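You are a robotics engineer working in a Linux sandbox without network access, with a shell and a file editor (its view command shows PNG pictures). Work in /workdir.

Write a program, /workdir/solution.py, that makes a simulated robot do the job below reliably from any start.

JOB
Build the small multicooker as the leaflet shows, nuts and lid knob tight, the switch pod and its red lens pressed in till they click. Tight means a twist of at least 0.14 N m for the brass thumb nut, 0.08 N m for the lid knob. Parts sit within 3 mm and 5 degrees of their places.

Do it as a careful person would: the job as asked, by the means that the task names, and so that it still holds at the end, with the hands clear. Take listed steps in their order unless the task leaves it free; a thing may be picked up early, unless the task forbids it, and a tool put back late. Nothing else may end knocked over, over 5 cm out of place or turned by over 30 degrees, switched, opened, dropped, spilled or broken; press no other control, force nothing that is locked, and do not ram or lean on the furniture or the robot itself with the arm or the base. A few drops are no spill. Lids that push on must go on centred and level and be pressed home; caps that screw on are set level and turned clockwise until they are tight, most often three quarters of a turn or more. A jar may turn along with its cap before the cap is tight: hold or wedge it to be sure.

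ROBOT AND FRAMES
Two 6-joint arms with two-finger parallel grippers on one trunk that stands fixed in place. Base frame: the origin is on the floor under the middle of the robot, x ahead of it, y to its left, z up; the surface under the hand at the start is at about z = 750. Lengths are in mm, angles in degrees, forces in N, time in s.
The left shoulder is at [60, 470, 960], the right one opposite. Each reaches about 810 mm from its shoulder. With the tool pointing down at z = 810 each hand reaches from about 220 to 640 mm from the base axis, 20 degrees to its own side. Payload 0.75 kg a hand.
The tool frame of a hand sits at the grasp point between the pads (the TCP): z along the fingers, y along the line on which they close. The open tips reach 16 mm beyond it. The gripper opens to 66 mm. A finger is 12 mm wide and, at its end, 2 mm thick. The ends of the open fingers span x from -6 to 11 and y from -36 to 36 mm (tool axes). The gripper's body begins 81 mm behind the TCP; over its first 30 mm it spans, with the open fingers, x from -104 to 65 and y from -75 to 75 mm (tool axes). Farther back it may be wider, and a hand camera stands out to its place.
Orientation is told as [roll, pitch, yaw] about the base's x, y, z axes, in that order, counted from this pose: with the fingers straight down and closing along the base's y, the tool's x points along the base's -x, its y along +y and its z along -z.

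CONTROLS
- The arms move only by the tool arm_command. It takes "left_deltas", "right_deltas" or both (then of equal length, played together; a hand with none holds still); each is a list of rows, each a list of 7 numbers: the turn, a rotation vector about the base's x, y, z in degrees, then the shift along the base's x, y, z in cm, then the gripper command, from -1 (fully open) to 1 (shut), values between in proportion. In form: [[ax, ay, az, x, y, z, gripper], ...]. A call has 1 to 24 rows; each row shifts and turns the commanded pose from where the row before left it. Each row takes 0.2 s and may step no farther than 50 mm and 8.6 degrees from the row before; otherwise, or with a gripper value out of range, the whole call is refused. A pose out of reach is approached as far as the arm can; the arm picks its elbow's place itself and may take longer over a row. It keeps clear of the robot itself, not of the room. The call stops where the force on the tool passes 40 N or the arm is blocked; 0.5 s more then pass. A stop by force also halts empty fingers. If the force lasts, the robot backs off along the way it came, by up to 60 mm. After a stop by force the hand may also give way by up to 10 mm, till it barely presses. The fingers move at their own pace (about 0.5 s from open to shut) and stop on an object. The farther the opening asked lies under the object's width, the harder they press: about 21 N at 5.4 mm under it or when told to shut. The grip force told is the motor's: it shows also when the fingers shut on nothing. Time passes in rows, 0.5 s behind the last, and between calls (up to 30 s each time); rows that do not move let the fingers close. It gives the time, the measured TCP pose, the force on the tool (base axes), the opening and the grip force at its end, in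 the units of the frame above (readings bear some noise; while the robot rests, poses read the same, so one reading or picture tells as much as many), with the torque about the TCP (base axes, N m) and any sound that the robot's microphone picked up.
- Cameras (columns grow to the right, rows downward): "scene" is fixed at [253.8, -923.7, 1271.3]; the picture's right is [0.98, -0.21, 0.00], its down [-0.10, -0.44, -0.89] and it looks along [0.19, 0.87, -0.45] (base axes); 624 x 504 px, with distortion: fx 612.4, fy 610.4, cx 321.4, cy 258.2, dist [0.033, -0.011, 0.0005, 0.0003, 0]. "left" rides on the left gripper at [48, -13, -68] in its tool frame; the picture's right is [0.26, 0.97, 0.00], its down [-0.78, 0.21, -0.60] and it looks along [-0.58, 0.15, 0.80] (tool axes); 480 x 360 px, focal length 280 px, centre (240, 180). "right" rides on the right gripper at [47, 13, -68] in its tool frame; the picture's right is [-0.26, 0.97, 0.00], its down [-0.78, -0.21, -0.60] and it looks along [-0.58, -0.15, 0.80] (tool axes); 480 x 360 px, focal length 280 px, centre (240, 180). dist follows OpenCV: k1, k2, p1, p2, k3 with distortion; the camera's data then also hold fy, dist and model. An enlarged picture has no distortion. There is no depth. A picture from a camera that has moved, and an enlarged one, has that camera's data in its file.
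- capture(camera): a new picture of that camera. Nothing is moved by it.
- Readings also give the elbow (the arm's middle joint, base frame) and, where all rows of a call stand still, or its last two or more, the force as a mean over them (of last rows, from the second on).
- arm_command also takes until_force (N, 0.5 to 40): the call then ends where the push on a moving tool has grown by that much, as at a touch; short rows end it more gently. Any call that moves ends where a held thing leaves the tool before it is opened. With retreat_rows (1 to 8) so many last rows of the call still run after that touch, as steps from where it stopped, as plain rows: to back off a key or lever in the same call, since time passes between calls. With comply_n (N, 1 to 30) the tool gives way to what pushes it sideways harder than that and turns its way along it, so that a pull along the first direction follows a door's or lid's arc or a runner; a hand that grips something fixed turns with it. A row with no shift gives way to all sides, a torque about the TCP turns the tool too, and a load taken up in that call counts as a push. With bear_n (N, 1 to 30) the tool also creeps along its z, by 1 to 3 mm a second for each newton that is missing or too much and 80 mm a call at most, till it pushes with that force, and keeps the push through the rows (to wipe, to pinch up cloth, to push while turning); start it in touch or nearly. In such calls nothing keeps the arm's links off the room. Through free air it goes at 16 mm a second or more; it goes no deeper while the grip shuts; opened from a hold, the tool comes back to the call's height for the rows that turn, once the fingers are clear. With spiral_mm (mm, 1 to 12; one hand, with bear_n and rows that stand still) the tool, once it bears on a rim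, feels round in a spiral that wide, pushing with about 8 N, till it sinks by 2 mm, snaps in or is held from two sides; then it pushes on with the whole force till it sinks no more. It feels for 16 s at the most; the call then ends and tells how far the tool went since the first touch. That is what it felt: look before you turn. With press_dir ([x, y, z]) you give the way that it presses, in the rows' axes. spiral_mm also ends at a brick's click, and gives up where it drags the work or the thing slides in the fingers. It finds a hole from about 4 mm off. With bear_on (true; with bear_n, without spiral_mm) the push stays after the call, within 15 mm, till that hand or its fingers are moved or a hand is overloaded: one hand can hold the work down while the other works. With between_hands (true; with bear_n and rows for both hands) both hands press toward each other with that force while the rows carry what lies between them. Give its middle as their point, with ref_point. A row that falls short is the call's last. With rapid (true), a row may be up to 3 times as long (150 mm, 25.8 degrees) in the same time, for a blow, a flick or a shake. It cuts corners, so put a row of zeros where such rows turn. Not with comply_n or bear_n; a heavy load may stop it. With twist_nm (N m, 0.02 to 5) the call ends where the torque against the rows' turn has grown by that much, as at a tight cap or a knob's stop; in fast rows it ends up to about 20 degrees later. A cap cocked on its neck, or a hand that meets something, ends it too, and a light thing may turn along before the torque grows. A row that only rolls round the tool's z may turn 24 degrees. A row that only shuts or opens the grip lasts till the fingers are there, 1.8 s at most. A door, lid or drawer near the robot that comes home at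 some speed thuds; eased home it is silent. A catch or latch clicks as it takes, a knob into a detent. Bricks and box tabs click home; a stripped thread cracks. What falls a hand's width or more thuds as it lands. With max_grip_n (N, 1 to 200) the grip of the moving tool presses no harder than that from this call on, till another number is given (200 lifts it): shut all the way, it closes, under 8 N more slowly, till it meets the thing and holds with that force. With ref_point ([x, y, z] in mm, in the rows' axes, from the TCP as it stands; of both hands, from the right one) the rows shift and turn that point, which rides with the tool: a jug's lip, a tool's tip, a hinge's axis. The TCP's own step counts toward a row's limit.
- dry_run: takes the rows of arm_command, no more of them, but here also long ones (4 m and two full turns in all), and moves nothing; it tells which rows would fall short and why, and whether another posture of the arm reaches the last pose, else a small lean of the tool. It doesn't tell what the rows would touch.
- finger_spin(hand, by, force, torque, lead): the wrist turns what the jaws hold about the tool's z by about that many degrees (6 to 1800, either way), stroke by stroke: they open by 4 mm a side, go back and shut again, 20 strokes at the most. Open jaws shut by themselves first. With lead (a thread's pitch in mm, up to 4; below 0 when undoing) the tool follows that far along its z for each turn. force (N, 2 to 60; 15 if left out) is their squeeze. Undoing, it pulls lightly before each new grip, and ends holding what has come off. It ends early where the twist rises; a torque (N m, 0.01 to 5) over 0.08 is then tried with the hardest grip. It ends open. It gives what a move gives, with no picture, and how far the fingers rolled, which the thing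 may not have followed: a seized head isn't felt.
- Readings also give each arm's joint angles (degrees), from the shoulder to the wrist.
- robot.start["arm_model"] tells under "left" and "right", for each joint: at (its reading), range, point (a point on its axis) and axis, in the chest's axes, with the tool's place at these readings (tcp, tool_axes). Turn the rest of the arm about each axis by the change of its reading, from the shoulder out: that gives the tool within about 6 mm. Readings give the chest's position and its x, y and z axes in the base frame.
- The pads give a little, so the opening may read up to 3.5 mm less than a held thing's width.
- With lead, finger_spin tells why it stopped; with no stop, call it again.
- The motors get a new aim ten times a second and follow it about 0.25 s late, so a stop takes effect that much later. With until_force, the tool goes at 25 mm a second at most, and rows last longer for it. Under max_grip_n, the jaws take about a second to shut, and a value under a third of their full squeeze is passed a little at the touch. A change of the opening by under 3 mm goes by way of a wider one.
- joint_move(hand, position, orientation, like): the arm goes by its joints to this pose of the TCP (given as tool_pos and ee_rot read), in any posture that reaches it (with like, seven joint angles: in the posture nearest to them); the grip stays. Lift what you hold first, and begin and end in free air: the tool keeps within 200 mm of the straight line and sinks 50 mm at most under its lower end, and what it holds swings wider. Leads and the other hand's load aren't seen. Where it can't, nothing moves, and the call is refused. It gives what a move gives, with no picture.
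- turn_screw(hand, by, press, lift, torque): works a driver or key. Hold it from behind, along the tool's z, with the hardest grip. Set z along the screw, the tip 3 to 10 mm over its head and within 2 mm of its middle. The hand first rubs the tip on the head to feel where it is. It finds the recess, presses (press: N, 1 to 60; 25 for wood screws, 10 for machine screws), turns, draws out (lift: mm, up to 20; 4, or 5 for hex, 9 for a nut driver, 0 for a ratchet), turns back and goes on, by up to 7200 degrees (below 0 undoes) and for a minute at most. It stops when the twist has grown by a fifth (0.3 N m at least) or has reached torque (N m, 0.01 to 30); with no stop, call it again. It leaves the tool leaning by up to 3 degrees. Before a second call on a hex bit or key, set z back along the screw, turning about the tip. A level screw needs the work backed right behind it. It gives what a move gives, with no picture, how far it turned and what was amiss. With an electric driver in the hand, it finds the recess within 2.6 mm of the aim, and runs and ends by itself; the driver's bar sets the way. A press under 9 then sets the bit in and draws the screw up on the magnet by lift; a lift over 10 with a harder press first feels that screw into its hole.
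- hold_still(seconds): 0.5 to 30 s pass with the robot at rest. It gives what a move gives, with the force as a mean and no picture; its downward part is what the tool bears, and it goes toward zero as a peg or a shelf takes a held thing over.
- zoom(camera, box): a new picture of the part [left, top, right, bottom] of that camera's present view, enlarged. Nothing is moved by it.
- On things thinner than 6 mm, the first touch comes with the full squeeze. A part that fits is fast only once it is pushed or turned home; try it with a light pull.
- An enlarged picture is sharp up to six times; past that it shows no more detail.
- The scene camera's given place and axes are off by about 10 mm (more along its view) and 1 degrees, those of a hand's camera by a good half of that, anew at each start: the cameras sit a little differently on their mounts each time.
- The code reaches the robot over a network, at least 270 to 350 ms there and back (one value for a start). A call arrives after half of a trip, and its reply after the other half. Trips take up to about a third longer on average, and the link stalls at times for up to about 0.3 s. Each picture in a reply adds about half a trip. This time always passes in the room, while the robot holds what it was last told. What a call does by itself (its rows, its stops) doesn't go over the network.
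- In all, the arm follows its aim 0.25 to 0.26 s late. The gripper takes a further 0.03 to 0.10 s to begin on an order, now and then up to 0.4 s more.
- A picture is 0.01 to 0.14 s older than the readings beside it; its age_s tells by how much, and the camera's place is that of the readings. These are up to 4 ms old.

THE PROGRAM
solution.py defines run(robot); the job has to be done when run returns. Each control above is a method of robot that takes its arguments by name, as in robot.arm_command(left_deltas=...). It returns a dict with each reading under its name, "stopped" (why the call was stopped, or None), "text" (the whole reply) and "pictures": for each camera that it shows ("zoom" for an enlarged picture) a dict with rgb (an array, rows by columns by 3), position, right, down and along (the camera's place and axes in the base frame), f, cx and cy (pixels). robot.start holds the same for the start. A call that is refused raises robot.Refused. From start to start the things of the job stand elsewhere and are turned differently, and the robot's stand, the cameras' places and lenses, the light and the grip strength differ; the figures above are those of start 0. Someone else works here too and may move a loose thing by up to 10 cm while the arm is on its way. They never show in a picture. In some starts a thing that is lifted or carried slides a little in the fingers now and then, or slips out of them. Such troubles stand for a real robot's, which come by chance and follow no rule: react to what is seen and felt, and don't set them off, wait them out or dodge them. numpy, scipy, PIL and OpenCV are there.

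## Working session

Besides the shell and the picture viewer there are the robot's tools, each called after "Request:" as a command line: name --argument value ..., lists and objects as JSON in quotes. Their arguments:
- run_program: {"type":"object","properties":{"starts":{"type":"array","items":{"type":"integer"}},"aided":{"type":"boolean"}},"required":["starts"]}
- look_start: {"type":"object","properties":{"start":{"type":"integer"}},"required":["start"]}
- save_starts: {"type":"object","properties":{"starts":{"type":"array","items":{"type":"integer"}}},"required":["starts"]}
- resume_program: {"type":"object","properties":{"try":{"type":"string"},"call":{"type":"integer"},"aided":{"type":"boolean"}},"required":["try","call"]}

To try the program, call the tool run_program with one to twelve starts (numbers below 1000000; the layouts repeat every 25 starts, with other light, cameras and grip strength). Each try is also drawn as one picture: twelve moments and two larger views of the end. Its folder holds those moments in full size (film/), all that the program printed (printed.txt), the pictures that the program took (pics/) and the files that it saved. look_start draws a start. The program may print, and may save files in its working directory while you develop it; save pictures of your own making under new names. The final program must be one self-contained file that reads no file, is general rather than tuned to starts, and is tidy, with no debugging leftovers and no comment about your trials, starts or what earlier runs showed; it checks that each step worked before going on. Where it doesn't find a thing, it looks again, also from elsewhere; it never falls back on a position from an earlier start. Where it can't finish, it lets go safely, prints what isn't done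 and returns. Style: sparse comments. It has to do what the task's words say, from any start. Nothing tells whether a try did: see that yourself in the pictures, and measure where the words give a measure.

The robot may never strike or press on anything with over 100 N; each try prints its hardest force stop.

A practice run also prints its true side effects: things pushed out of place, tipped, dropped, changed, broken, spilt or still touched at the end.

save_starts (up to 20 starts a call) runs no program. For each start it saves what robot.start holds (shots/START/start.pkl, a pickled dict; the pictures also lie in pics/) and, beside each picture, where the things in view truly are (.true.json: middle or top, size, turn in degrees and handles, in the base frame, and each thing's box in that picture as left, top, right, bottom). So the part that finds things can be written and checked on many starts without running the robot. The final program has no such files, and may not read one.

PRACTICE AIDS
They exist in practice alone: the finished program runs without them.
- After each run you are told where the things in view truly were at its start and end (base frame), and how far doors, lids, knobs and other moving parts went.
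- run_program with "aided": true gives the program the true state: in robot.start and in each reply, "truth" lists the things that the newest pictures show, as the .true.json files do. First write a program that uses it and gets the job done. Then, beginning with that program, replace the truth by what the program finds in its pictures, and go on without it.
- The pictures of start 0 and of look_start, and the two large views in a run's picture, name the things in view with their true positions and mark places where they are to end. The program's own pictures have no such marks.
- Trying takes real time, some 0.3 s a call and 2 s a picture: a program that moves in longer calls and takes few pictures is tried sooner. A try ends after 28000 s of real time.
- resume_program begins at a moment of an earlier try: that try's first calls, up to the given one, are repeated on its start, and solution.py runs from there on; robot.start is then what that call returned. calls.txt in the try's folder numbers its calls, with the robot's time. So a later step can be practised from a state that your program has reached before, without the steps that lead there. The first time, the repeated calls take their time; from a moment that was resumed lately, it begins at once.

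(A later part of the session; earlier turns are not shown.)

```bash
cd /workdir && cat src/f_parts.py
```

```text
# ---------------------------------------------------------------- the parts
# Each shape stands on z = 0 as it does in the cooker; the pod's side is toward -x.

POSTS = [rot(2, a)[:2, 0] * 66.0 for a in (0, 120, 240)]


def mirrored(points):
    return [(x, side * y, z) for x, y, z in points for side in (1, -1)]


BASE = Shape(
    Turned(GREEN, [(77.0, 3.0), (86.0, 3.0, 1), (86.0, 19.0, 1), (78.8, 19.0), (78.8, 25.0), (77.0, 25.0)]),
    Turned(STEEL, [(0, 3.0), (77.0, 3.0), (77.0, 19.1), (15.5, 19.1), (15.5, 24.1), (13.3, 24.1), (13.3, 19.1), (0, 19.1)]),
    *[Turned(STEEL, [(0, 19.1), (3, 19.1), (3, 44.9), (1.8, 46.1), (0, 46.1)], at) for at in POSTS],
    *walls(GREEN, (-125.6, -90.4), (-28.6, 28.6), (10.2, 20.2), 1.9),
    box(GREEN, (-128.2, -80), (-31.2, 31.2), (3.8, 10.2)),
    Block(GREEN, mirrored([(x, y, z) for x in (-86.5, -78.9) for y, z in ((14.8, 18.0), (14.8, 22.0), (12.0, 26.1))])))
SPACER = Shape(Turned(PALE, [(4.2, 0), (7.8, 0, 0.4), (7.8, 14.2, 0.4), (4.2, 14.2), (3.3, 13.3), (3.3, 0.9)]))
SPRING = Shape(Turned(STEEL, [(9.5, 0), (11.8, 0), (11.8, 16.2), (9.5, 16.2)]))
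PLATE = Shape(
    Turned(STEEL, [(19.3, 0), (50.0, 0, 2), (50.0, 14.0, 1), (19.3, 14.0, 0.8)]),
    *[Turned(STEEL, [(3.8, 0), (9.2, 0), (9.2, 5.0), (3.8, 5.0)], at) for at in POSTS],
    *[box(STEEL, (46, 61), (-7.7, 7.7), (0, 4.9), turn) for turn in (0, 120, 240)])
NUT = Shape(Turned(BRASS, [(4.0, 0), (8.9, 0), (9.8, 1.0), (9.8, 17.0), (8.9, 18), (4.0, 18), (3.2, 17.2), (3.2, 0.8)]))
THERMOSTAT = Shape(Turned(BRASS, [(0, 12.0), (16.0, 12.0), (16.0, 23.0, 1), (0, 23.0)]),
                   Turned(DARK, [(0, 0), (6.3, 0), (7.8, 1.5), (7.8, 12.0), (0, 12.0)]))
SHELL = Shape(
    Turned(PALE, [(80.2, 0), (83.3, 0), (83.3, 80.3), (80.2, 80.3)]),
    Turned(GREEN, [(73.7, 80.3), (84.1, 80.3), (84.1, 88), (73.7, 88)]),
    *walls(GREEN, (-21.6, 21.6), (86.4, 115.8), (31.5, 46.5), 2), box(GREEN, (-21.6, 21.6), (81, 115.8), (28.5, 31.5)),
    *walls(GREEN, (-31.3, 31.3), (-109.4, -88.3), (31.5, 46.5), 2), box(GREEN, (-31.3, 31.3), (-109.4, -81), (28.5, 31.5)))
POD = Shape(box(PALE, (-14.0, 14.0), (-25.0, 25.0), (0, 39.5)),
            Turned(PALE, [(8.2, 39.5), (10.0, 39.5), (10.0, 45.5), (8.2, 45.5)]),
            box(GREEN, (-20.9, -14.0), (-11.7, 11.7), (18.0, 23.0)))
LENS = Shape(Turned(RED, [(0, 0), (7.0, 0, 0.6), (7.0, 16.0), (6.0, 18.5), (3.5, 20.4), (0, 21)]))
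POT = Shape(Turned(DARK, [(0, 0), (38.0, 0), (52.0, 10), (62.0, 25), (68.0, 45), (71.7, 76), (68.7, 76), (65.2, 45),
                          (59.5, 26), (50, 12), (37, 3), (0, 3)]))
LID = Shape(Turned(STEEL, [(0, 0), (66.0, 0), (66.0, 6.0), (75.5, 6.1), (75.5, 7.5), (56, 13.5), (33, 18.0), (11.1, 19.7),
                           (11.1, 31.7), (3, 31.7), (3, 40), (2, 41), (0, 41)]))
KNOB = Shape(Turned(GREEN, [(3.3, 0), (11.0, 0), (11.0, 13.0), (16.8, 13.0), (16.8, 22.9), (15.0, 25), (0, 25), (0, 10), (3.3, 10)]))
CUP = Shape(*walls(STEEL, (-18, 18), (-12, 12), (2, 36), 2.0), box(STEEL, (-18, 18), (-12, 12), (0, 2)))
HOLDER = Shape(*walls(PINK, (-28, 28), (-8, 8), (2, 46), 2.0), box(PINK, (-28, 28), (-8, 8), (0, 2)))
PADDLE = Shape(
    Block(PALE, mirrored([(s * x, 3.1, z) for s in (1, -1) for x, z in ((17, 0), (23, 8), (23, 45), (8, 68))])),
    Block(PALE, mirrored([(s * x, 4, z) for s in (1, -1) for x, z in ((8, 68), (10, 125), (8.3, 130.7), (3, 134.7))])))

# The mat and what is fixed on it, about the place where the base is laid out.
MAT_LOW, MAT_HIGH = np.array([-175.5, -441.0]), np.array([183.5, 441.0])
MAT = Shape(box(BLUE, *zip(MAT_LOW, MAT_HIGH), (-12, 0)))
STAND = np.array([149.0, 0, 0])
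FIXTURES = Shape(
    Turned(WOOD, [(10.0, 0), (15.0, 0), (15.0, 14.0), (10.0, 14.0)], (-73.0, 172.0)),
    *[Turned(WOOD, [(0, 0), (2.5, 0), (2.5, 12.0), (0, 12.0)], (-135.0, y)) for y in (142.0, 190.0, 238.0)],
    *walls(WOOD, (141.0, 159.0), (-28.0, 28.0), (0, 25.0), 4.0))


# ---------------------------------------------------------------- the hand, in the tool's frame

TIP = np.array([2.7, 0, 16.0])
BLADE = np.array([(-2.3, 0, 16), (7.7, 0, 16), (-2.3, 1.5, 16), (7.7, 1.5, 16), (17.2, 22, -30), (-18, 22, -30),
                  (22.3, 6.7, -55), (-26.5, 6.7, -55), (22.3, 27, -55), (-26.5, 27, -55)])
KNUCKLE = np.array([(x, y, z) for x, z in ((16, -33), (30, -42), (33, -58), (0, -58)) for y in (5, 28)], float)


def finger_corners(opening, grown=0.0, pieces=(BLADE, KNUCKLE)):
    return [(p + grown * np.sign(p - p[:4].mean(0) + EZ) + EY * opening / 2) * [1, side, 1]
            for p in pieces for side in (1, -1)]


OPEN_FINGERS = Shape(*[Block(DARK, corners, False) for corners in finger_corners(FULL_OPEN, pieces=[BLADE])])
FINGER = Shape(*[Block(DARK, corners) for corners in finger_corners(0, 1.2)[::2]])


def finger_balls():
    balls = []
    for z in (15, 12, 8, 3, -4, -13, -25, -38, -52, -66):
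        back = 16 - z
        radius = min(0.8 + 0.17 * back, 11)
        low, high = -2.3 - 0.34 * min(back, 70) + radius, 7.7 + 0.21 * back + 8 * (z < -30) - radius
        balls += [(x, s * (0.095 * back + radius), z, radius + 0.06 * back) for x in np.linspace(low, high, 3) for s in (1, -1)]
    return np.array(balls)


FINGER_BALLS = finger_balls()
BODY_BALLS = np.array(
    [(-2, y, -88, 30) for y in range(-56, 57, 28)] + [(51, y, -79, 19) for y in (-13, 13)]
    + [(30, 0, -88, 24), (-5, 0, -120, 40), (-3, 0, -160, 38), (0, 0, -200, 40)]
    + [(x, y, z, 22) for x, z in ((-98, -111), (-77, -121), (-52, -124)) for y in (-11, 11)], float)


def hand_balls(opening):
    """Balls (x, y, z, radius) that cover the hand with some room to spare."""
    return np.r_[FINGER_BALLS + np.sign(FINGER_BALLS) * [0, opening / 2, 0, 0], BODY_BALLS]


# ---------------------------------------------------------------- how parts rest and are held

SPARE = 9.0


class Grip:
    """The tool's pose in a part's frame, the width between the fingers there and what speaks against it."""

    def __init__(self, T, width, cost=0.0):
        self.T, self.width, self.cost = T, width, cost
        self.opening = min(width + SPARE, FULL_OPEN)


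LEANS = np.arange(-90, 90.1, 7.5)


def pinches(point, width, yaws=(0,), leans=LEANS, beyond=3.0, cost=0.0, frame=np.eye(3)):
    """Grips whose finger tips reach `beyond` the point."""
    return [Grip(pose(point - R @ (TIP - beyond * EZ), R), width, cost)
            for yaw in yaws for lean in leans for R in [frame @ tool_axes(yaw, lean)]]


def rim_pinches(radius, z, width, beyond, slope=0.0, around=360):
    """Grips across a rim, their tips sloping inward by `slope`."""
    return [grip for a in range(0, around, 15) for grip in pinches(
        rot(2, a) @ [radius, 0, z], width, (90, 270), np.arange(-45, 61, 7.5), beyond, frame=rot(2, a) @ rot(1, slope))]


def screw_pinch(z, width):
    """The upright grip that has the part on the wrist's axis and the finger tips at this height."""
    return [Grip(pose([0, 0, z + TIP[2]], tool_axes(0)), width)]


def end_pinches(height):
    return pinches(EZ * height / 2, height, leans=(0,), cost=2.0, frame=rot(0, 90))


class Kind:
    """A sort of part: its shape, the poses in which it looks alike, the ways it can rest and be held."""

    def __init__(self, name, shape, turns, grips, rests=(), reversible=False):
        self.name, self.shape, self.turns, self.reversible = name, shape, turns, reversible
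        self.round, self.middle = turns == 24, EZ * shape.centre
        self.alike = pose((0, 0, 0), rot(2, np.arange(turns) * 360 / turns))
        if reversible:
            self.alike = np.r_[self.alike, self.alike @ pose(2 * self.middle, rot(0, 180))]
        self.rests, self.sway = [np.eye(3)] + list(rests), 1.5 if name == "paddle" else 0.4
        self.candidates = grips
        self.hull = shape.points[ConvexHull(shape.points).vertices]
        points = shape.points[::len(shape.points) // 200 + 1]
        self.balls = np.c_[points, np.full(len(points), np.clip(shape.radius / 15, 1, 6))]

    def grips(self):
        """Those grips which the open hand can take without touching the part."""
        def free(grip):
            balls = np.vstack([hand_balls(grip.opening) - [0, 0, back, 0] for back in (0, 10, 25)])
            return np.all(self.shape.distance(apply(grip.T, balls[:, :3]), 45) > balls[:, 3])
        return [grip for grip in self.candidates if free(grip)]

    def matched(self, T, like):
        """Of the poses that look the same as T, the one turned most like `like`."""
        Ts = T @ self.alike
        T = Ts[np.einsum("nij,ij->n", Ts[:, :3, :3], like[:3, :3]).argmax()]
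        M = T[:3, :3].T @ like[:3, :3]
        return T @ pose(R=rot(2, self.round * np.degrees(np.arctan2(M[1, 0] - M[0, 1], M[0, 0] + M[1, 1]))))

    def headings(self, rest, step):
        """The turns about the vertical that make it look different when it rests in this way."""
        if abs(rest[2, 2]) > 0.99:
            return np.zeros(1) if self.round else np.arange(0, 360 / self.turns, step)
        return np.arange(0, 180 if self.reversible else 360, step)


LYING, ON_EDGE, UPENDED = rot(0, 90), rot(1, 90), rot(0, 180)
QUARTERS = (0, 90, 180, 270)
KINDS = {kind.name: kind for kind in (
    Kind("base", BASE, 1, pinches([-108, 0, 15.0], 57.2, (0, 180), np.arange(-30, 46, 7.5), 1.5)),
    Kind("shell", SHELL, 1, rim_pinches(78.9, 82, 10.4, 14, -1.5)),
    Kind("pot", POT, 24, rim_pinches(69.4, 69, 3.0, 5, 12, 15), [UPENDED]),
    Kind("lid", LID, 24, pinches([0, 0, 26.5], 22.2)),
    Kind("plate", PLATE, 3, rim_pinches(34.6, 9, 30.7, 3.5, around=120)),
    Kind("paddle", PADDLE, 2, pinches([0, 0, 118.0], 8, beyond=6) + pinches([0, 0, 118.0], 19.5, (90,), beyond=5, cost=0.5)
         + pinches([0, 0, 120.0], 20.5, (79, 101), beyond=6, cost=2)
         + pinches([0, 0, 120.0], 21, (68, 112), beyond=7, cost=4) + pinches([0, 0, 120.0], 21, (60, 120), beyond=8, cost=7), [LYING]),
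    Kind("holder", HOLDER, 2, pinches([0, 0, 38.0], 16, beyond=4) + pinches([0, 0, 36.0], 56, (90,), beyond=4)
         + pinches([0, 0, 25.0], 56, (90,), cost=1), [LYING, ON_EDGE, UPENDED]),
    Kind("pod", POD, 1, pinches([0, 0, 30.0], 50, (0, 180), beyond=5) + pinches([0, 0, 34.0], 28, (90, 270), beyond=5, cost=0.5)
         + pinches([0, 0, 34.0], 33, (70, 110, 250, 290), cost=8) + pinches([0, 0, 34.0], 55, (-18, 18, 162, 198), cost=8),
         [ON_EDGE.T, LYING, LYING.T, ON_EDGE]),
    Kind("cup", CUP, 2, pinches([0, 0, 28.0], 24, beyond=4) + pinches([0, 0, 28.0], 36, (90,), beyond=4)
         + pinches([0, 0, 20.0], 24, cost=1) + pinches([0, 0, 20.0], 36, (90,), cost=1), [LYING, ON_EDGE, UPENDED]),
    Kind("knob", KNOB, 24, screw_pinch(13.5, 33.6) + pinches([0, 0, 18.0], 33.6, leans=np.arange(-180, 180, 7.5)), [UPENDED, LYING, rot(0, 66)]),
    Kind("thermostat", THERMOSTAT, 24, pinches([0, 0, 19.0], 32, beyond=2.5)
         + pinches([0, 0, 17.5], 32, leans=np.arange(-180, 180, 7.5), cost=1), [UPENDED, rot(0, 53), LYING]),
    Kind("nut", NUT, 24, screw_pinch(10.5, 19.6) + pinches([0, 0, 13.0], 19.6) + pinches([0, 0, 9.0], 19.6, cost=1) + end_pinches(18), [LYING], True),
    Kind("lens", LENS, 24, pinches([0, 0, 14.0], 14, beyond=2.5) + pinches([0, 0, 10.0], 14, leans=np.arange(-180, 180, 7.5), cost=1),
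         [LYING]),
    Kind("spring", SPRING, 24, pinches([0, 0, 11.0], 23.6) + pinches([0, 0, 12.5], 23.6, beyond=2, cost=0.5)
         + end_pinches(16.2), [LYING], True),
    Kind("spacer", SPACER, 24, pinches([0, 0, 8.0], 15.6, beyond=2.5) + end_pinches(14.2), [LYING], True))}
COUNTS = {name: 3 if name in ("nut", "spacer") else 1 for name in KINDS}
```

```bash
cd /workdir && cat src/g_world.py
```

```text
# ---------------------------------------------------------------- what is where

class Thing:
    """A part and its pose, which is None while it is lost."""

    def __init__(self, kind, T=None):
        self.kind, self.shape, self.T = kind, kind.shape, T
        self.built = False

    @property
    def middle(self):
        return apply(self.T, self.kind.middle)


class World:
    """The mat, the fixtures and the parts."""

    def __init__(self, origin):
        self.origin = origin
        self.things = [Thing(kind) for kind in KINDS.values() for _ in range(COUNTS[kind.name])]
        self.fixed = [(MAT, pose(origin)), (FIXTURES, pose(origin))]
        self.leaflet = None

    def all(self, name):
        return [thing for thing in self.things if thing.kind.name == name]

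    def solids(self, skip=()):
        return self.fixed[1:] + [(t.shape, t.T) for t in self.things if t.T is not None and t not in skip]

    def inset(self, points):
        """How far inside the mat's edge the points lie."""
        p = np.asarray(points)[..., :2] - self.origin[:2]
        return np.minimum(p - MAT_LOW, MAT_HIGH - p).min(-1)

    def floor(self, points):
        return np.where(self.inset(points) > 0, MAT_Z, TABLE_Z)

    def decks(self, point):
        """The heights of those built parts under the point on which a small part can lie."""
        return [t.T[2, 3] + z for name, radius, z in (("base", 77, 19.1), ("plate", 50, 14.0)) for t in self.all(name)
                if t.built and norm((point - t.T[:3, 3])[:2]) < radius]

    def spots(self, pitch):
        """Points all over that part of the table on which things may lie."""
        xs, ys = np.meshgrid(np.arange(-212, 250, pitch), np.arange(-580, 581, pitch), indexing="ij")
        points = np.stack([xs, ys, 0 * xs], -1) + self.origin
        points[..., 2] = self.floor(points)
        return points

    def open_space(self, skip, kept):
        """A function that tells how far points on the table lie from anything there and from the outlines `kept`."""
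        spots = self.spots(3.0)
        free = np.pad(np.ones(np.array(spots.shape[:2]) - 2, np.uint8), 1)

        def cells(points):
            return (points - spots[0, 0])[..., [1, 0]] / 3.0

        outlines = [apply(T, piece.edges[:, :3]) for shape, T in self.solids(skip) for piece in shape.pieces]
        for outline in outlines + list(kept) + [self.leaflet.corners]:
            cv2.fillConvexPoly(free, cv2.convexHull(cells(outline).round().astype(np.int32)), 0)
        space = cv2.distanceTransform(free, cv2.DIST_L2, 5) * 3.0
        return lambda points: sample(space, cells(points) + 0.5)

    def laid(self, kind, R, xy):
        """The pose in which a part with the axes R rests with its middle over xy."""
        T = pose(np.r_[xy[:2], 0] - R @ kind.middle, R)
        points = apply(T, kind.shape.points)
        return shifted(T, EZ * np.max(self.floor(points) - points[:, 2]))

    def fence_leaflet(self):
        """Keeps the hands out of the place behind the parts where the leaflet leans."""
        points = np.vstack([apply(t.T, t.kind.hull) for t in self.things if t.T is not None]) - self.origin
        front = max(208, points[np.abs(points[:, 1]) < 280, 0].max(initial=0) + 8)
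        corners = mirrored([(front, 300, -12), (front + 115, 300, 260), (front + 400, 300, 260), (front + 400, 300, -12)])
        self.leaflet = Block(PALE, corners + self.origin)

    def room(self, balls, skip=(), extra=(), within=12.0):
        """The room that each ball has, counted up to `within`."""
        p, r = balls[..., :3].reshape(-1, 3), balls[..., 3].ravel()
        shoulder = np.hypot(p[:, 0] - 60, np.abs(p[:, 1]) - 470)
        found = np.minimum.reduce([r + within, p[:, 2] - TABLE_Z, np.maximum(p[:, 0] - 140, p[:, 2] - 860),
                                   np.maximum(shoulder - 105, p[:, 2] - 1000)])
        if self.leaflet:
            found = np.minimum(found, self.leaflet.distance(p))
        for shape, T in self.fixed[:1] + self.solids(skip) + list(extra):
            near = np.nonzero(norm(p - apply(T, shape.centre)) < shape.radius + found)[0]
            if len(near):
                found[near] = shape.distance(apply(inv(T), p[near]), found[near])
        return (found - r).reshape(balls.shape[:-1])


# ---------------------------------------------------------------- finding things in pictures

def find_mat(views, lines_at):
    """The origin of the mat: that crossing of its grid which puts its edges where they show."""
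    share = np.linspace(0.03, 0.97, 24)[:, None]
    corners = np.array([MAT_LOW, (MAT_HIGH[0], MAT_LOW[1]), MAT_HIGH, (MAT_LOW[0], MAT_HIGH[1])])
    edge = np.vstack([a + share * (b - a) for a, b in zip(corners, np.roll(corners, -1, 0))])
    inward = np.repeat([(0, 1), (-1, 0), (0, -1), (1, 0)], len(share), 0)
    origins = np.array(list(itertools.product(range(5, 15), range(-6, 7)))) * GRID + lines_at - [3.8, 8.9]
    score = np.zeros(len(origins))
    for view, side in itertools.product(views, (1, -1)):
        xy = origins[:, None] + edge + side * 20 * inward
        uv = view.project(np.dstack([xy, np.full(xy.shape[:2], MAT_Z)]))
        score += side * np.sum((view.likeness(BLUE, uv) - 0.4) * view.frames(uv), 1)
    return np.r_[origins[score.argmax()], MAT_Z]


def colour_share(shape, T, views, others=()):
    """How well the colours in the pictures agree with the shape at T."""
    pick = np.arange(0, len(shape.skin), len(shape.skin) // 150 + 1)
    points, normals = apply(T, shape.skin[pick, :3] + 0.4 * shape.skin[pick, 3:]), shape.skin[pick, 3:] @ T[:3, :3].T
    total, weights = 0.0, 1e-6
    for view in views:
        weight = np.maximum(np.sum(unit(view.camera[:3, 3] - points) * normals, 1), 0)
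        weight *= view.shows(points, [(shape, T)] + list(others))
        for colour in set(shape.colours[pick]):
            total += np.sum(view.likeness(colour, view.project(points)) * weight * (shape.colours[pick] == colour))
        weights += weight.sum()
    return total / weights


def proposals(world, kind, views, others, near, within):
    """Places, the likeliest first, where the pictures show the colours of this kind of part."""
    shape = kind.shape
    pitch = np.clip(shape.radius / 4, 4, 10)
    spots = world.spots(pitch)
    wanted = norm(spots - near)[..., None] < within if near is not None else np.ones(spots.shape[:2] + (1,), bool)
    spots, best = spots[wanted[..., 0]], np.full(wanted.shape[:2], -1.0)
    masks = [view.free.copy() for view in views]
    for (view, mask), (other, T) in itertools.product(zip(views, masks), others):
        for piece in other.pieces:
            view.cover(apply(T, piece.edges[::3, :3]), mask)
    for rest in kind.rests[:2]:
        top = np.nonzero((shape.skin[:, 3:] @ rest[2] > 0.3) & ~shape.blocks(shape.skin[:, :3] + 0.3 * shape.skin[:, 3:], 2000 * rest[2]))[0]
        top = top[np.linspace(0, len(top) - 1, int(np.clip(shape.radius / 2, 6, 30))).astype(int)]
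        lowest = (kind.hull @ rest[2]).min()
        inner = (shape.skin[top, :3] - kind.middle) @ rest.T
        inner[:, 2] = shape.skin[top, :3] @ rest[2] - lowest
        inner = (rot(2, 137.5 * np.arange(len(top)) - heading(inner)) @ inner[..., None])[..., 0]
        outer = ring_points(norm(inner[:, :2]).max() + 0.6 * inner[:, 2].max() + 5, inner[:, 2].mean(), 6)
        colours = np.r_[shape.colours[top], np.full(6, np.bincount(shape.colours[top]).argmax())]
        signs = np.r_[np.full(len(top), 1 / len(top)), np.full(6, -0.6 / 6)]
        total, weights = np.zeros(len(spots)), np.zeros(len(spots))
        for view, mask in zip(views, masks):
            seen = np.nonzero(sample(mask, view.project(spots + EZ * inner[:, 2].mean())))[0]
            uv = view.project(spots[seen, None] + np.r_[inner, outer])
            free = sample(mask, uv)
            value = sum((view.likeness(c, uv[:, colours == c]) * free[:, colours == c]) @ signs[colours == c] for c in set(colours))
            weight = (view.f / norm(spots[seen] - view.camera[:3, 3])) ** 2
            total[seen] += weight * value
            weights[seen] += weight * (free[:, :len(top)].mean(1))
        best[wanted[..., 0]] = np.maximum(best[wanted[..., 0]], total / (weights + 0.3))
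    peaks = (best >= cv2.dilate(best, np.ones((7, 7)))) & (best > 0.12)
    return world.spots(pitch)[peaks][np.argsort(-best[peaks])]


def best_views(views, point, radius, others, count=3):
    points = point + np.r_[ring_points(0.7 * radius, 0, 8), [EZ * radius / 2]]
    worth = np.array([view.shows(points, others).mean() * view.scale(point) ** 0.7 for view in views])
    return [views[k] for k in np.argsort(-worth)[:count] if worth[k] > 0.3 * worth.max()]


def stances(world, kind, spot):
    """The poses in which the part may rest about the spot, in groups, each with its likelihood and sway."""
    inset, reach = world.inset(spot), norm(kind.hull[:, :2]).max()
    levels = [z for z, there in ((MAT_Z, inset > -12), (TABLE_Z, inset < -3)) if there] + world.decks(spot)
    downhill = unit(np.array([world.inset(spot - e) - world.inset(spot + e) for e in np.eye(3)]))
    steepest = min(np.degrees(np.arctan(1.2 * (MAT_Z - TABLE_Z) / reach)), 30)
    tilts = np.linspace(0, steepest, 3 if steepest > 12 else 2)[1:] if -reach - 5 < inset < 12 else ()
    for k, rest in enumerate(kind.rests):
        Rs = rot(2, kind.headings(rest, 10 if kind.shape.radius > 50 else 24 if kind.round else 15)) @ rest
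        for z in levels:
            Ts = pose(spot * [1, 1, 0] - Rs @ kind.middle, Rs)
            yield shifted(Ts, EZ * (z - (kind.hull @ rest[2]).min() - Ts[0, 2, 3])), (1, 0.8, 0.7)[min(k, 2)], kind.sway
        for tilt in tilts if k < 2 else ():
            yield [world.laid(kind, rotvec(tilt * np.cross(EZ, downhill)) @ R, spot) for R in Rs], (0.9, 0.7)[k], 4.0


def evidence(shape, views, T, offsets, blurred):
    """How much speaks for the shape at T shifted by each offset, when it may lie `blurred` mm off."""
    total = 0.0
    for view in views:
        level = int(np.clip(np.round(np.log2(blurred * view.scale(apply(T, shape.centre)))), 0, 4))
        on, whole = view.support(view.lines(shape, T, most=200), T, offsets, level)
        total = total + on - 0.25 * whole
    return total


def merit_of(shape, fit, views, others):
    least = 2.5 * shape.radius * views[0].scale(fit.T[:3, 3])
    return fit.share * colour_share(shape, fit.T, views, others) ** 0.4 * fit.length / np.hypot(fit.length, least)


def search(world, kind, views, spot, others, before=None):
    """The merit and the best fit of this kind of part about the spot, be it as `before` or resting in any way."""
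    shape = kind.shape
    others = [(s, T) for s, T in others if norm(apply(T, s.centre) - spot) < s.radius + shape.radius + 120]
    views = best_views(views, spot + kind.middle / 2, shape.radius, others)
    if not views:
        return 0.0, None
    pitch = np.clip(shape.radius / 8, 2, 4.5)
    offsets = np.array(list(itertools.product(*[np.arange(-4, 5) * pitch] * 2, [0])))

    def settled(T, likely, sway):
        spread = about(spread_of([sway, sway, 8], [5, 5, 0.5 + 0.4 * sway]), T, apply(T, shape.centre))
        fit = refine(shape, views, T, T, spread, others, 1.6 * pitch)
        if fit.share > 0.25:
            fit = refine(shape, views, fit.T, T, spread, others, 0.7 * pitch)
        return (fit.share - 0.3) * fit.length * likely, fit, likely, sway

    tries = []
    for Ts, likely, sway in stances(world, kind, spot):
        scores = np.array([evidence(shape, views[:2], T, offsets, 0.6 * pitch) for T in Ts])
        for rank, k in enumerate(np.argsort(-scores.max(1))[:2]):
            tries.append((scores[k].max() * likely * 0.8 ** rank, shifted(Ts[k], offsets[scores[k].argmax()]), likely, sway))
    tries.sort(key=lambda t: -t[0])
    found = [settled(*t[1:]) for t in tries[:1] + [t for t in tries[1:5] if t[0] > 0.5 * tries[0][0]]]
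    if before is not None:
        found.append(settled(before, 1.1, 0.4 if tilt_of(before) < 2 else 3.0))
    _, fit, likely, sway = max(found, key=lambda f: f[0])
    if not kind.round and tilt_of(fit.T) < 35 and fit.share > 0.25:
        Ts = fit.T @ pose((0, 0, 0), rot(2, kind.headings(np.eye(3), 200 / shape.radius)))
        scores = np.array([evidence(shape, views, T, np.zeros((1, 3)), 2.0)[0] for T in Ts])
        peaks = np.nonzero((scores >= np.roll(scores, 1)) & (scores >= np.roll(scores, -1)))[0]
        found += [settled(Ts[k], likely, sway) for k in peaks[np.argsort(-scores[peaks])[:3]]]
    fit = max(found, key=lambda f: f[0])[1]
    return merit_of(shape, fit, views, others), fit


def about(spread, T, pivot):
    """The covariance of the pose T from one whose turns are about the pivot."""
    lever = np.eye(6)
    lever[3:, :3] = np.radians(np.cross(np.eye(3), T[:3, 3] - pivot)).T
    return lever @ spread @ lever.T


def detect(world, thing, views, near=None, within=0.0, tries=5):
    """Looks for a part in the pictures, away from the other parts; returns its merit and pose."""
    others, best = world.solids([thing]), (0.0, None)
    spots = list(proposals(world, thing.kind, views, others, near, within)[:tries])
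    for spot in spots if near is None else [np.r_[near[:2], world.floor(near)]] + spots:
        merit, fit = search(world, thing.kind, views, spot, others)
        if merit > best[0]:
            points = apply(fit.T, thing.shape.points[::7])
            inside = [s.distance(apply(inv(T), points), 0).min() for s, T in others]
            if min(inside) > -4 or thing.kind.name == "paddle":
                best = merit, fit.T
        if best[0] > 0.4:
            break
    return best
```

```bash
cd /workdir && cat src/h_plan.py
```

```text
# ---------------------------------------------------------------- planning

class Setback(Exception):
    """Something did not work out, and may be tried again."""


def hover(T, share=1.0):
    """Where the tool waits before it goes to the pose T."""
    return shifted(T, share * (15 * EZ - 45 * T[..., :3, 2]))


def arm_balls(hand, T, balls):
    """The balls that ride on the tool at the poses T, and those of the forearm."""
    elbow, wrist = (p[..., None, :] for p in hand.chain.links(hand.readings_for(T))[3:5])
    forearm = wrist + np.linspace(0.15, 1, 6)[:, None] * (elbow - wrist)
    centres = np.concatenate([apply(T, balls[..., :3]), forearm], -2)
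    radii = np.concatenate([balls[..., 3:], np.full(balls.shape[:-2] + (6, 1), 38.0)], -2)
    return np.concatenate([centres, np.broadcast_to(radii, centres.shape[:-1] + (1,))], -1)


def carried_balls(hand):
    balls = hand_balls(max(hand.width, hand.opening))
    if hand.held is None:
        return balls
    load = hand.held.kind.balls
    return np.r_[balls, np.c_[apply(hand.hold, load[:, :3]), load[:, 3]]]


def strain(hand, T):
    """How awkward the tool poses T are for the arm: infinite where it cannot take them."""
    q = hand.readings_for(T)
    beyond = np.maximum(np.maximum([-120, -80, 50, 0, 30, -90] - q, q - [120, 58, 150, 0, 110, 90]), 0)
    cost = np.sum((beyond / [30, 6, 16, 60, 12, 35]) ** 2, -1)
    return np.where(np.all((q > JOINT_LOW + 0.5) & (q < JOINT_HIGH - 0.5), -1), cost, np.inf)


def route(world, hand, goal, step):
    """Joint readings that lead up, across and down to the goal, no higher than need be."""
    start, balls, skip = hand.tool, carried_balls(hand), [hand.held]

    def leg(T, q, pace, straight=True):
        return np.clip(hand.track(T, q, pace, straight), JOINT_LOW, JOINT_HIGH)

    def room(way, balls):
        return world.room(arm_balls(hand, hand.tool_at(way), balls), skip, within=15.0).min()

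    best = -np.inf, None
    for height in np.arange(max(start[2, 3], goal[2, 3]), 1150, 20.0):
        above = [shifted(T, EZ * (height - T[2, 3])) for T in (start, goal)]
        up = leg(above[0], hand.q, step)
        for straight in (True, False)[hand.held is None:]:
            across = np.r_[up[-1:], leg(above[1], up[-1], 15.0, straight)]
            least = room(across, balls) if np.abs(np.diff(across, axis=0)).max() < 20 else -np.inf
            if least > best[0]:
                across = leg(above[1], up[-1], step, straight)
                best = least, np.r_[up, up[-1:], across, across[-1:], leg(goal, across[-1], min(step, 30.0))]
        if best[0] > 12:
            break
    if best[0] < 2:
        raise Setback("there is no free way for the %s arm" % hand.name)
    return best[1]


def vantage(world, hands, point, distance, avoid=()):
    """The hand and the tool pose for a look at the point, along another line than those in `avoid`."""
    R = tool_axes(np.arange(0, 360, 20.0)[:, None], np.arange(-36, 37, 9.0)).reshape(-1, 3, 3)
    options = []
    for hand, far in itertools.product(hands, (1, 1.25, 1.6)):
        mount = hand.rig.cal.mount(hand.name)
        sight = R @ mount[:3, :3] @ unit(np.array([0, -0.15, 1]))
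        T = pose(point - far * distance * sight - R @ mount[:3, 3], R)
        cost = strain(hand, T) + ((np.degrees(np.arccos(-sight[:, 2])) - 18) / 14) ** 2 + 8 * (far - 1)
        cost += norm(hand.readings_for(T) - hand.q) / 150 + sum(4 * np.exp((sight @ line - 1) * 12) for line in avoid)
        options += [(cost[k], hand, T[k], sight[k]) for k in np.nonzero(cost < np.inf)[0]]
    for _, hand, T, sight in sorted(options, key=lambda o: o[0]):
        if world.room(arm_balls(hand, T, hand_balls(FULL_OPEN)), within=25.0).min() > 20:
            return hand, T, sight
    raise Setback("a place cannot be looked at")


class Move:
    """One way to carry a part: the hand, its grip (a pose in the part's frame) and the pose that the part gets."""

    def __init__(self, hand, grip, goal, final):
        self.hand, self.grip, self.goal, self.final = hand, grip, goal, final


class Planner:
    """Finds how to get a part to a pose, setting it down on the way where the grip or the hand has to change."""
    DETOUR = 6.0

    def __init__(self, world, hands, thing, kept):
        self.world, self.hands, self.thing, self.kind, self.kept = world, hands, thing, thing.kind, kept
        self.ignored = [thing]
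        self.holder = next((hand for hand in hands if hand.held is thing), None)
        self.grips = thing.kind.grips + ([Grip(inv(self.holder.hold), self.holder.grip.width)] if self.holder else [])
        self.poses = np.array([grip.T for grip in self.grips])
        self.balls = np.array([hand_balls(grip.opening) for grip in self.grips])

    def crowding(self, hand, T, index):
        """What it costs that other things are near as the hand goes to the poses T with these grips."""
        room = np.full(len(T), 12.0)
        for poses in (T, hover(T, 0.25), hover(T, 0.6), hover(T), shifted(T, 25 * EZ)):
            for live in np.array_split(np.nonzero(room > 0.7)[0], len(T) // 300 + 1):
                if len(live):
                    balls = arm_balls(hand, poses[live], self.balls[index[live]])
                    room[live] = np.minimum(room[live], self.world.room(balls, self.ignored, within=5.0).min(1))
        return np.where((room > 0.7) & hand.reaches(hover(T)), (np.maximum(4.5 - room, 0) / 2) ** 2, np.inf)

    def options(self, T, shifts=np.zeros((1, 3)), checked=True, lean=28.0):
        """For the part at T moved by each shift: the cost of each hand and grip, and the look-alike turn to go with it."""
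        tools = T @ self.kind.alike[:, None] @ self.poses
        lowest = (np.einsum("sgk,gnk->sgn", tools[..., 2, :3], self.balls[..., :3]) - self.balls[..., 3]).min(2) + tools[..., 2, 3]
        ground = TABLE_Z if checked else apply(T, self.kind.hull)[:, 2].min()
        turn, index = np.nonzero((lowest > ground + 0.7) & (tools[..., 2, 2] < 0.05) & (np.abs(tools[..., 2, 1]) < 0.55))
        tools = tools[turn, index]
        own = np.array([grip.cost for grip in self.grips])[index] + ((180 - tilt_of(tools)) / lean) ** 2 + 25 * tools[:, 2, 1] ** 2
        cost = np.full((len(shifts), len(self.hands), len(self.kind.alike), len(self.grips)), np.inf, np.float32)
        for h, hand in enumerate(self.hands if len(tools) else ()):
            found = own + strain(hand, shifted(tools, shifts[:, None]))
            live = np.nonzero(found[0] < np.inf)[0]
            if checked and len(live):
                found[0, live] += self.crowding(hand, tools[live], index[live])
            cost[:, h, turn, index] = found
        return cost.min(2), cost.argmin(2)

    def first(self):
        """The options for taking the part from where it is."""
        if self.holder is None:
            return [a[0] for a in self.options(self.thing.T)]
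        cost = np.full((len(self.hands), len(self.grips)), np.inf)
        cost[self.hands.index(self.holder), -1] = 0
        return cost, np.zeros(cost.shape, int)

    def blockers(self):
        """The loose things that keep every hand from the part, and the outline of the room that the hand then needs."""
        thing = self.thing
        near = [t for t in self.world.things if t is not thing and t.T is not None and not t.built
                and norm(t.middle - thing.middle) < t.shape.radius + 200]
        near.sort(key=lambda t: t.shape.radius)
        self.ignored = [thing] + near
        if self.options(thing.T)[0].min() == np.inf:
            raise Setback("no hand can get at the %s" % thing.kind.name)
        for other in near[::-1]:
            self.ignored.remove(other)
            if self.options(thing.T)[0].min() == np.inf:
                self.ignored.append(other)
        cost, turn = (a[0] for a in self.options(thing.T))
        h, g = np.unravel_index(cost.argmin(), cost.shape)
        T = thing.T @ self.kind.alike[turn[h, g]] @ self.poses[g]
        balls = arm_balls(self.hands[h], T, self.balls[g])[:-4]
        return self.ignored[1:], np.vstack([balls[:, :3] + (balls[:, 3:] + 5) * out for out in ring_points(1, 0, 8)])

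    def stages(self, rests):
        """Free places on the table: the part's poses there, their costs, and the options at each."""
        world, kind, found = self.world, self.kind, []
        space, spots = world.open_space([self.thing], self.kept), world.spots(10.0).reshape(-1, 3)
        spots = spots[np.min([norm((spots - hand.chain.shoulder)[:, :2]) for hand in self.hands], 0) < 680]
        square = (spots[:, :2] // 60) @ [1, 100]
        for rest, yaw in ((rest, yaw) for rest in rests for yaw in kind.headings(rest, 30)):
            T = shifted(world.laid(kind, rot(2, yaw) @ rest, world.origin), -world.origin)
            outline = apply(T, kind.hull) * [1, 1, 0]
            outline = outline[cv2.convexHull(np.float32(outline[:, :2]), returnPoints=False)[:, 0]]
            outline = np.vstack([outline[::len(outline) // 24 + 1] * k for k in np.linspace(0, 1, int(kind.shape.radius / 18) + 2)])
            free = space(spots[:, None] + outline).min(1)
            level = np.where(world.inset(spots) > 0, world.inset(spots[:, None] + 0.8 * outline).min(1),
                             -world.inset(spots[:, None] + outline).max(1)) > 8
            price = np.where(level & (free > 12), (np.maximum(45 - free, 0) / 20) ** 2 + 0.5 * (spots[:, 2] < MAT_Z), np.inf)
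            order = np.argsort(price)[:np.sum(price < np.inf)]
            chosen = order[np.unique(square[order], return_index=True)[1]]
            if len(chosen):
                cost, turn = self.options(shifted(T, spots[chosen[0]]), spots[chosen] - spots[chosen[0]], False)
                found += zip(shifted(T, spots[chosen]), price[chosen], cost, turn)
        return found

    def plan(self, goal, screwed=False, aside=False):
        """The first move toward the goal; with `aside`, one that ends on the table."""
        last, last_turn = (a[0] for a in self.options(goal, checked=not aside, lean=15.0))
        if screwed:
            last[:, 1:] = np.inf
        first, first_turn = self.first

        def move(h, g, T, turn, final):
            before = self.kind.alike[first_turn[h, g]]
            grip = Grip(before @ self.poses[g], self.grips[g].width)
            return Move(self.hands[h], grip, T @ self.kind.alike[turn[h, g]] @ inv(before), final)

        direct = first + last + (np.inf if aside else 0)
        least, best = direct.min(), move(*np.unravel_index(direct.argmin(), direct.shape), goal, last_turn, True)
        upright = [] if self.kind.name == "paddle" else self.kind.rests[:1]
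        for rests in (upright, upright + [R for R in self.kind.rests if abs(R[2, 2]) < 0.1]):
            if least > self.DETOUR + first.min() + last.min() + 2 and (rests is upright or least == np.inf):
                found = self.detour(self.stages(rests), first, last, least)
                if found:
                    least, best = found[0], move(*found[1:], False)
        if least == np.inf:
            raise Setback("no hand can take the %s to its place" % self.kind.name)
        return best

    def detour(self, stages, first, last, limit):
        """The cheapest way over the stages, if under the limit: its cost, then hand, grip, pose and turns of its first move."""
        if not stages:
            return None
        poses, price, cost, turn = (np.array(column) for column in zip(*stages))
        checked = set()
        for _ in range(40):
            ahead, chain = last, []
            for _ in range(3):
                onward = (cost + ahead).reshape(len(cost), -1)
                landing = cost + (onward.min(1) + price + self.DETOUR)[:, None, None]
                chain.append((landing.argmin(0), landing.min(0) < last, onward.argmin(1)))
                ahead = np.minimum(last, landing.min(0))
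            total = first + landing.min(0)
            if not total.min() < limit:
                return None
            h, g = held = np.unravel_index(total.argmin(), total.shape)
            used = []
            for stage, staged, onward in chain[::-1]:
                if used and not staged[held]:
                    break
                used.append(stage[held])
                held = np.unravel_index(onward[used[-1]], total.shape)
            if checked.issuperset(used):
                return total.min(), h, g, poses[used[0]], turn[used[0]]
            for k in set(used) - checked:
                cost[k], turn[k] = (a[0] for a in self.options(poses[k]))
                checked.add(k)
        return None


def swept_gap(points, start, sites):
    """How far each point stays from the base as it slides from the pose `start` to each of the sites."""
    gaps = []
    for centre, radius in (([0, 0, 0], 87), ([-108, 0, 0], 38)):
        a, run = apply(start, centre)[:2], (apply(sites, [centre])[:, :, :2] - apply(start, centre)[:2])
        share = np.clip(np.sum((points[:, :2] - a) * run, -1) / (np.sum(run * run, -1) + 1e-9), 0, 1)
        gaps.append(norm(points[:, :2] - a - share[..., None] * run) - radius)
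    return np.minimum(*gaps)


def in_the_way(thing, start, sites):
    """For each site, whether the thing would hinder the base on its way there or the cooker's growth."""
    points = apply(thing.T, thing.kind.hull[::len(thing.kind.hull) // 40 + 1])
    early = thing.kind.name in ("spring", "spacer", "plate", "nut", "thermostat")
    moving = norm(sites[:, :3, 3] - start[:3, 3]) > 5
    near = norm(points[:, :2] - sites[:, None, :2, 3]).min(1) < (0 if early else 100 if thing.kind.name == "shell" else 122)
    return near | (moving & (swept_gap(points, start, sites).min(1) < 8))


def choose_site(world, hands):
    """A pose for the base in which one arm reaches the posts and the lid's knob with its tool upright."""
    start = world.all("base")[0].T
    steps = np.array(list(itertools.product(range(-90, 61, 10), range(-345, 346, 15), range(-24, 25, 12))), float)
    sites = pose(start[:3, 3] + steps * [1, 1, 0], rot(2, steps[:, 2]) @ start[:3, :3])
    tools = pose(apply(sites, [(*post, 66) for post in POSTS] + [(0, 0, 180)]), tool_axes(0))
    elbows = [hand.readings_for(tools)[..., 2].min(1) for hand in hands]
    cost = np.min([np.where(e > 34, (np.maximum(60 - e, 0) / 9) ** 2, np.inf) for e in elbows], 0)
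    cost += norm(steps[:, :2]) / 100 + (steps[:, 2] / 24) ** 2 + 2 * steps.any(1)
    cost[(world.inset(sites[:, :3, 3]) < 95) | (world.inset(apply(sites, [(-108, 0, 0)])[:, 0]) < 5)] = np.inf
    sites, cost = sites[cost < np.inf], cost[cost < np.inf]
    fixtures = FIXTURES.points[::20] + world.origin
    cost[swept_gap(fixtures, start, sites).min(1) < 8] += 100
    for thing in world.things:
        if thing.kind.name == "paddle":
            cost += (np.maximum(200 - norm((sites[:, :3, 3] - thing.middle)[:, :2]), 0) / 25) ** 2
        elif thing.kind.name != "base":
            cost += in_the_way(thing, start, sites) * (1.5 + (thing.shape.radius / 35) ** 2 + 10 * (thing.kind.name == "shell"))
    return sites[cost.argmin()]
```

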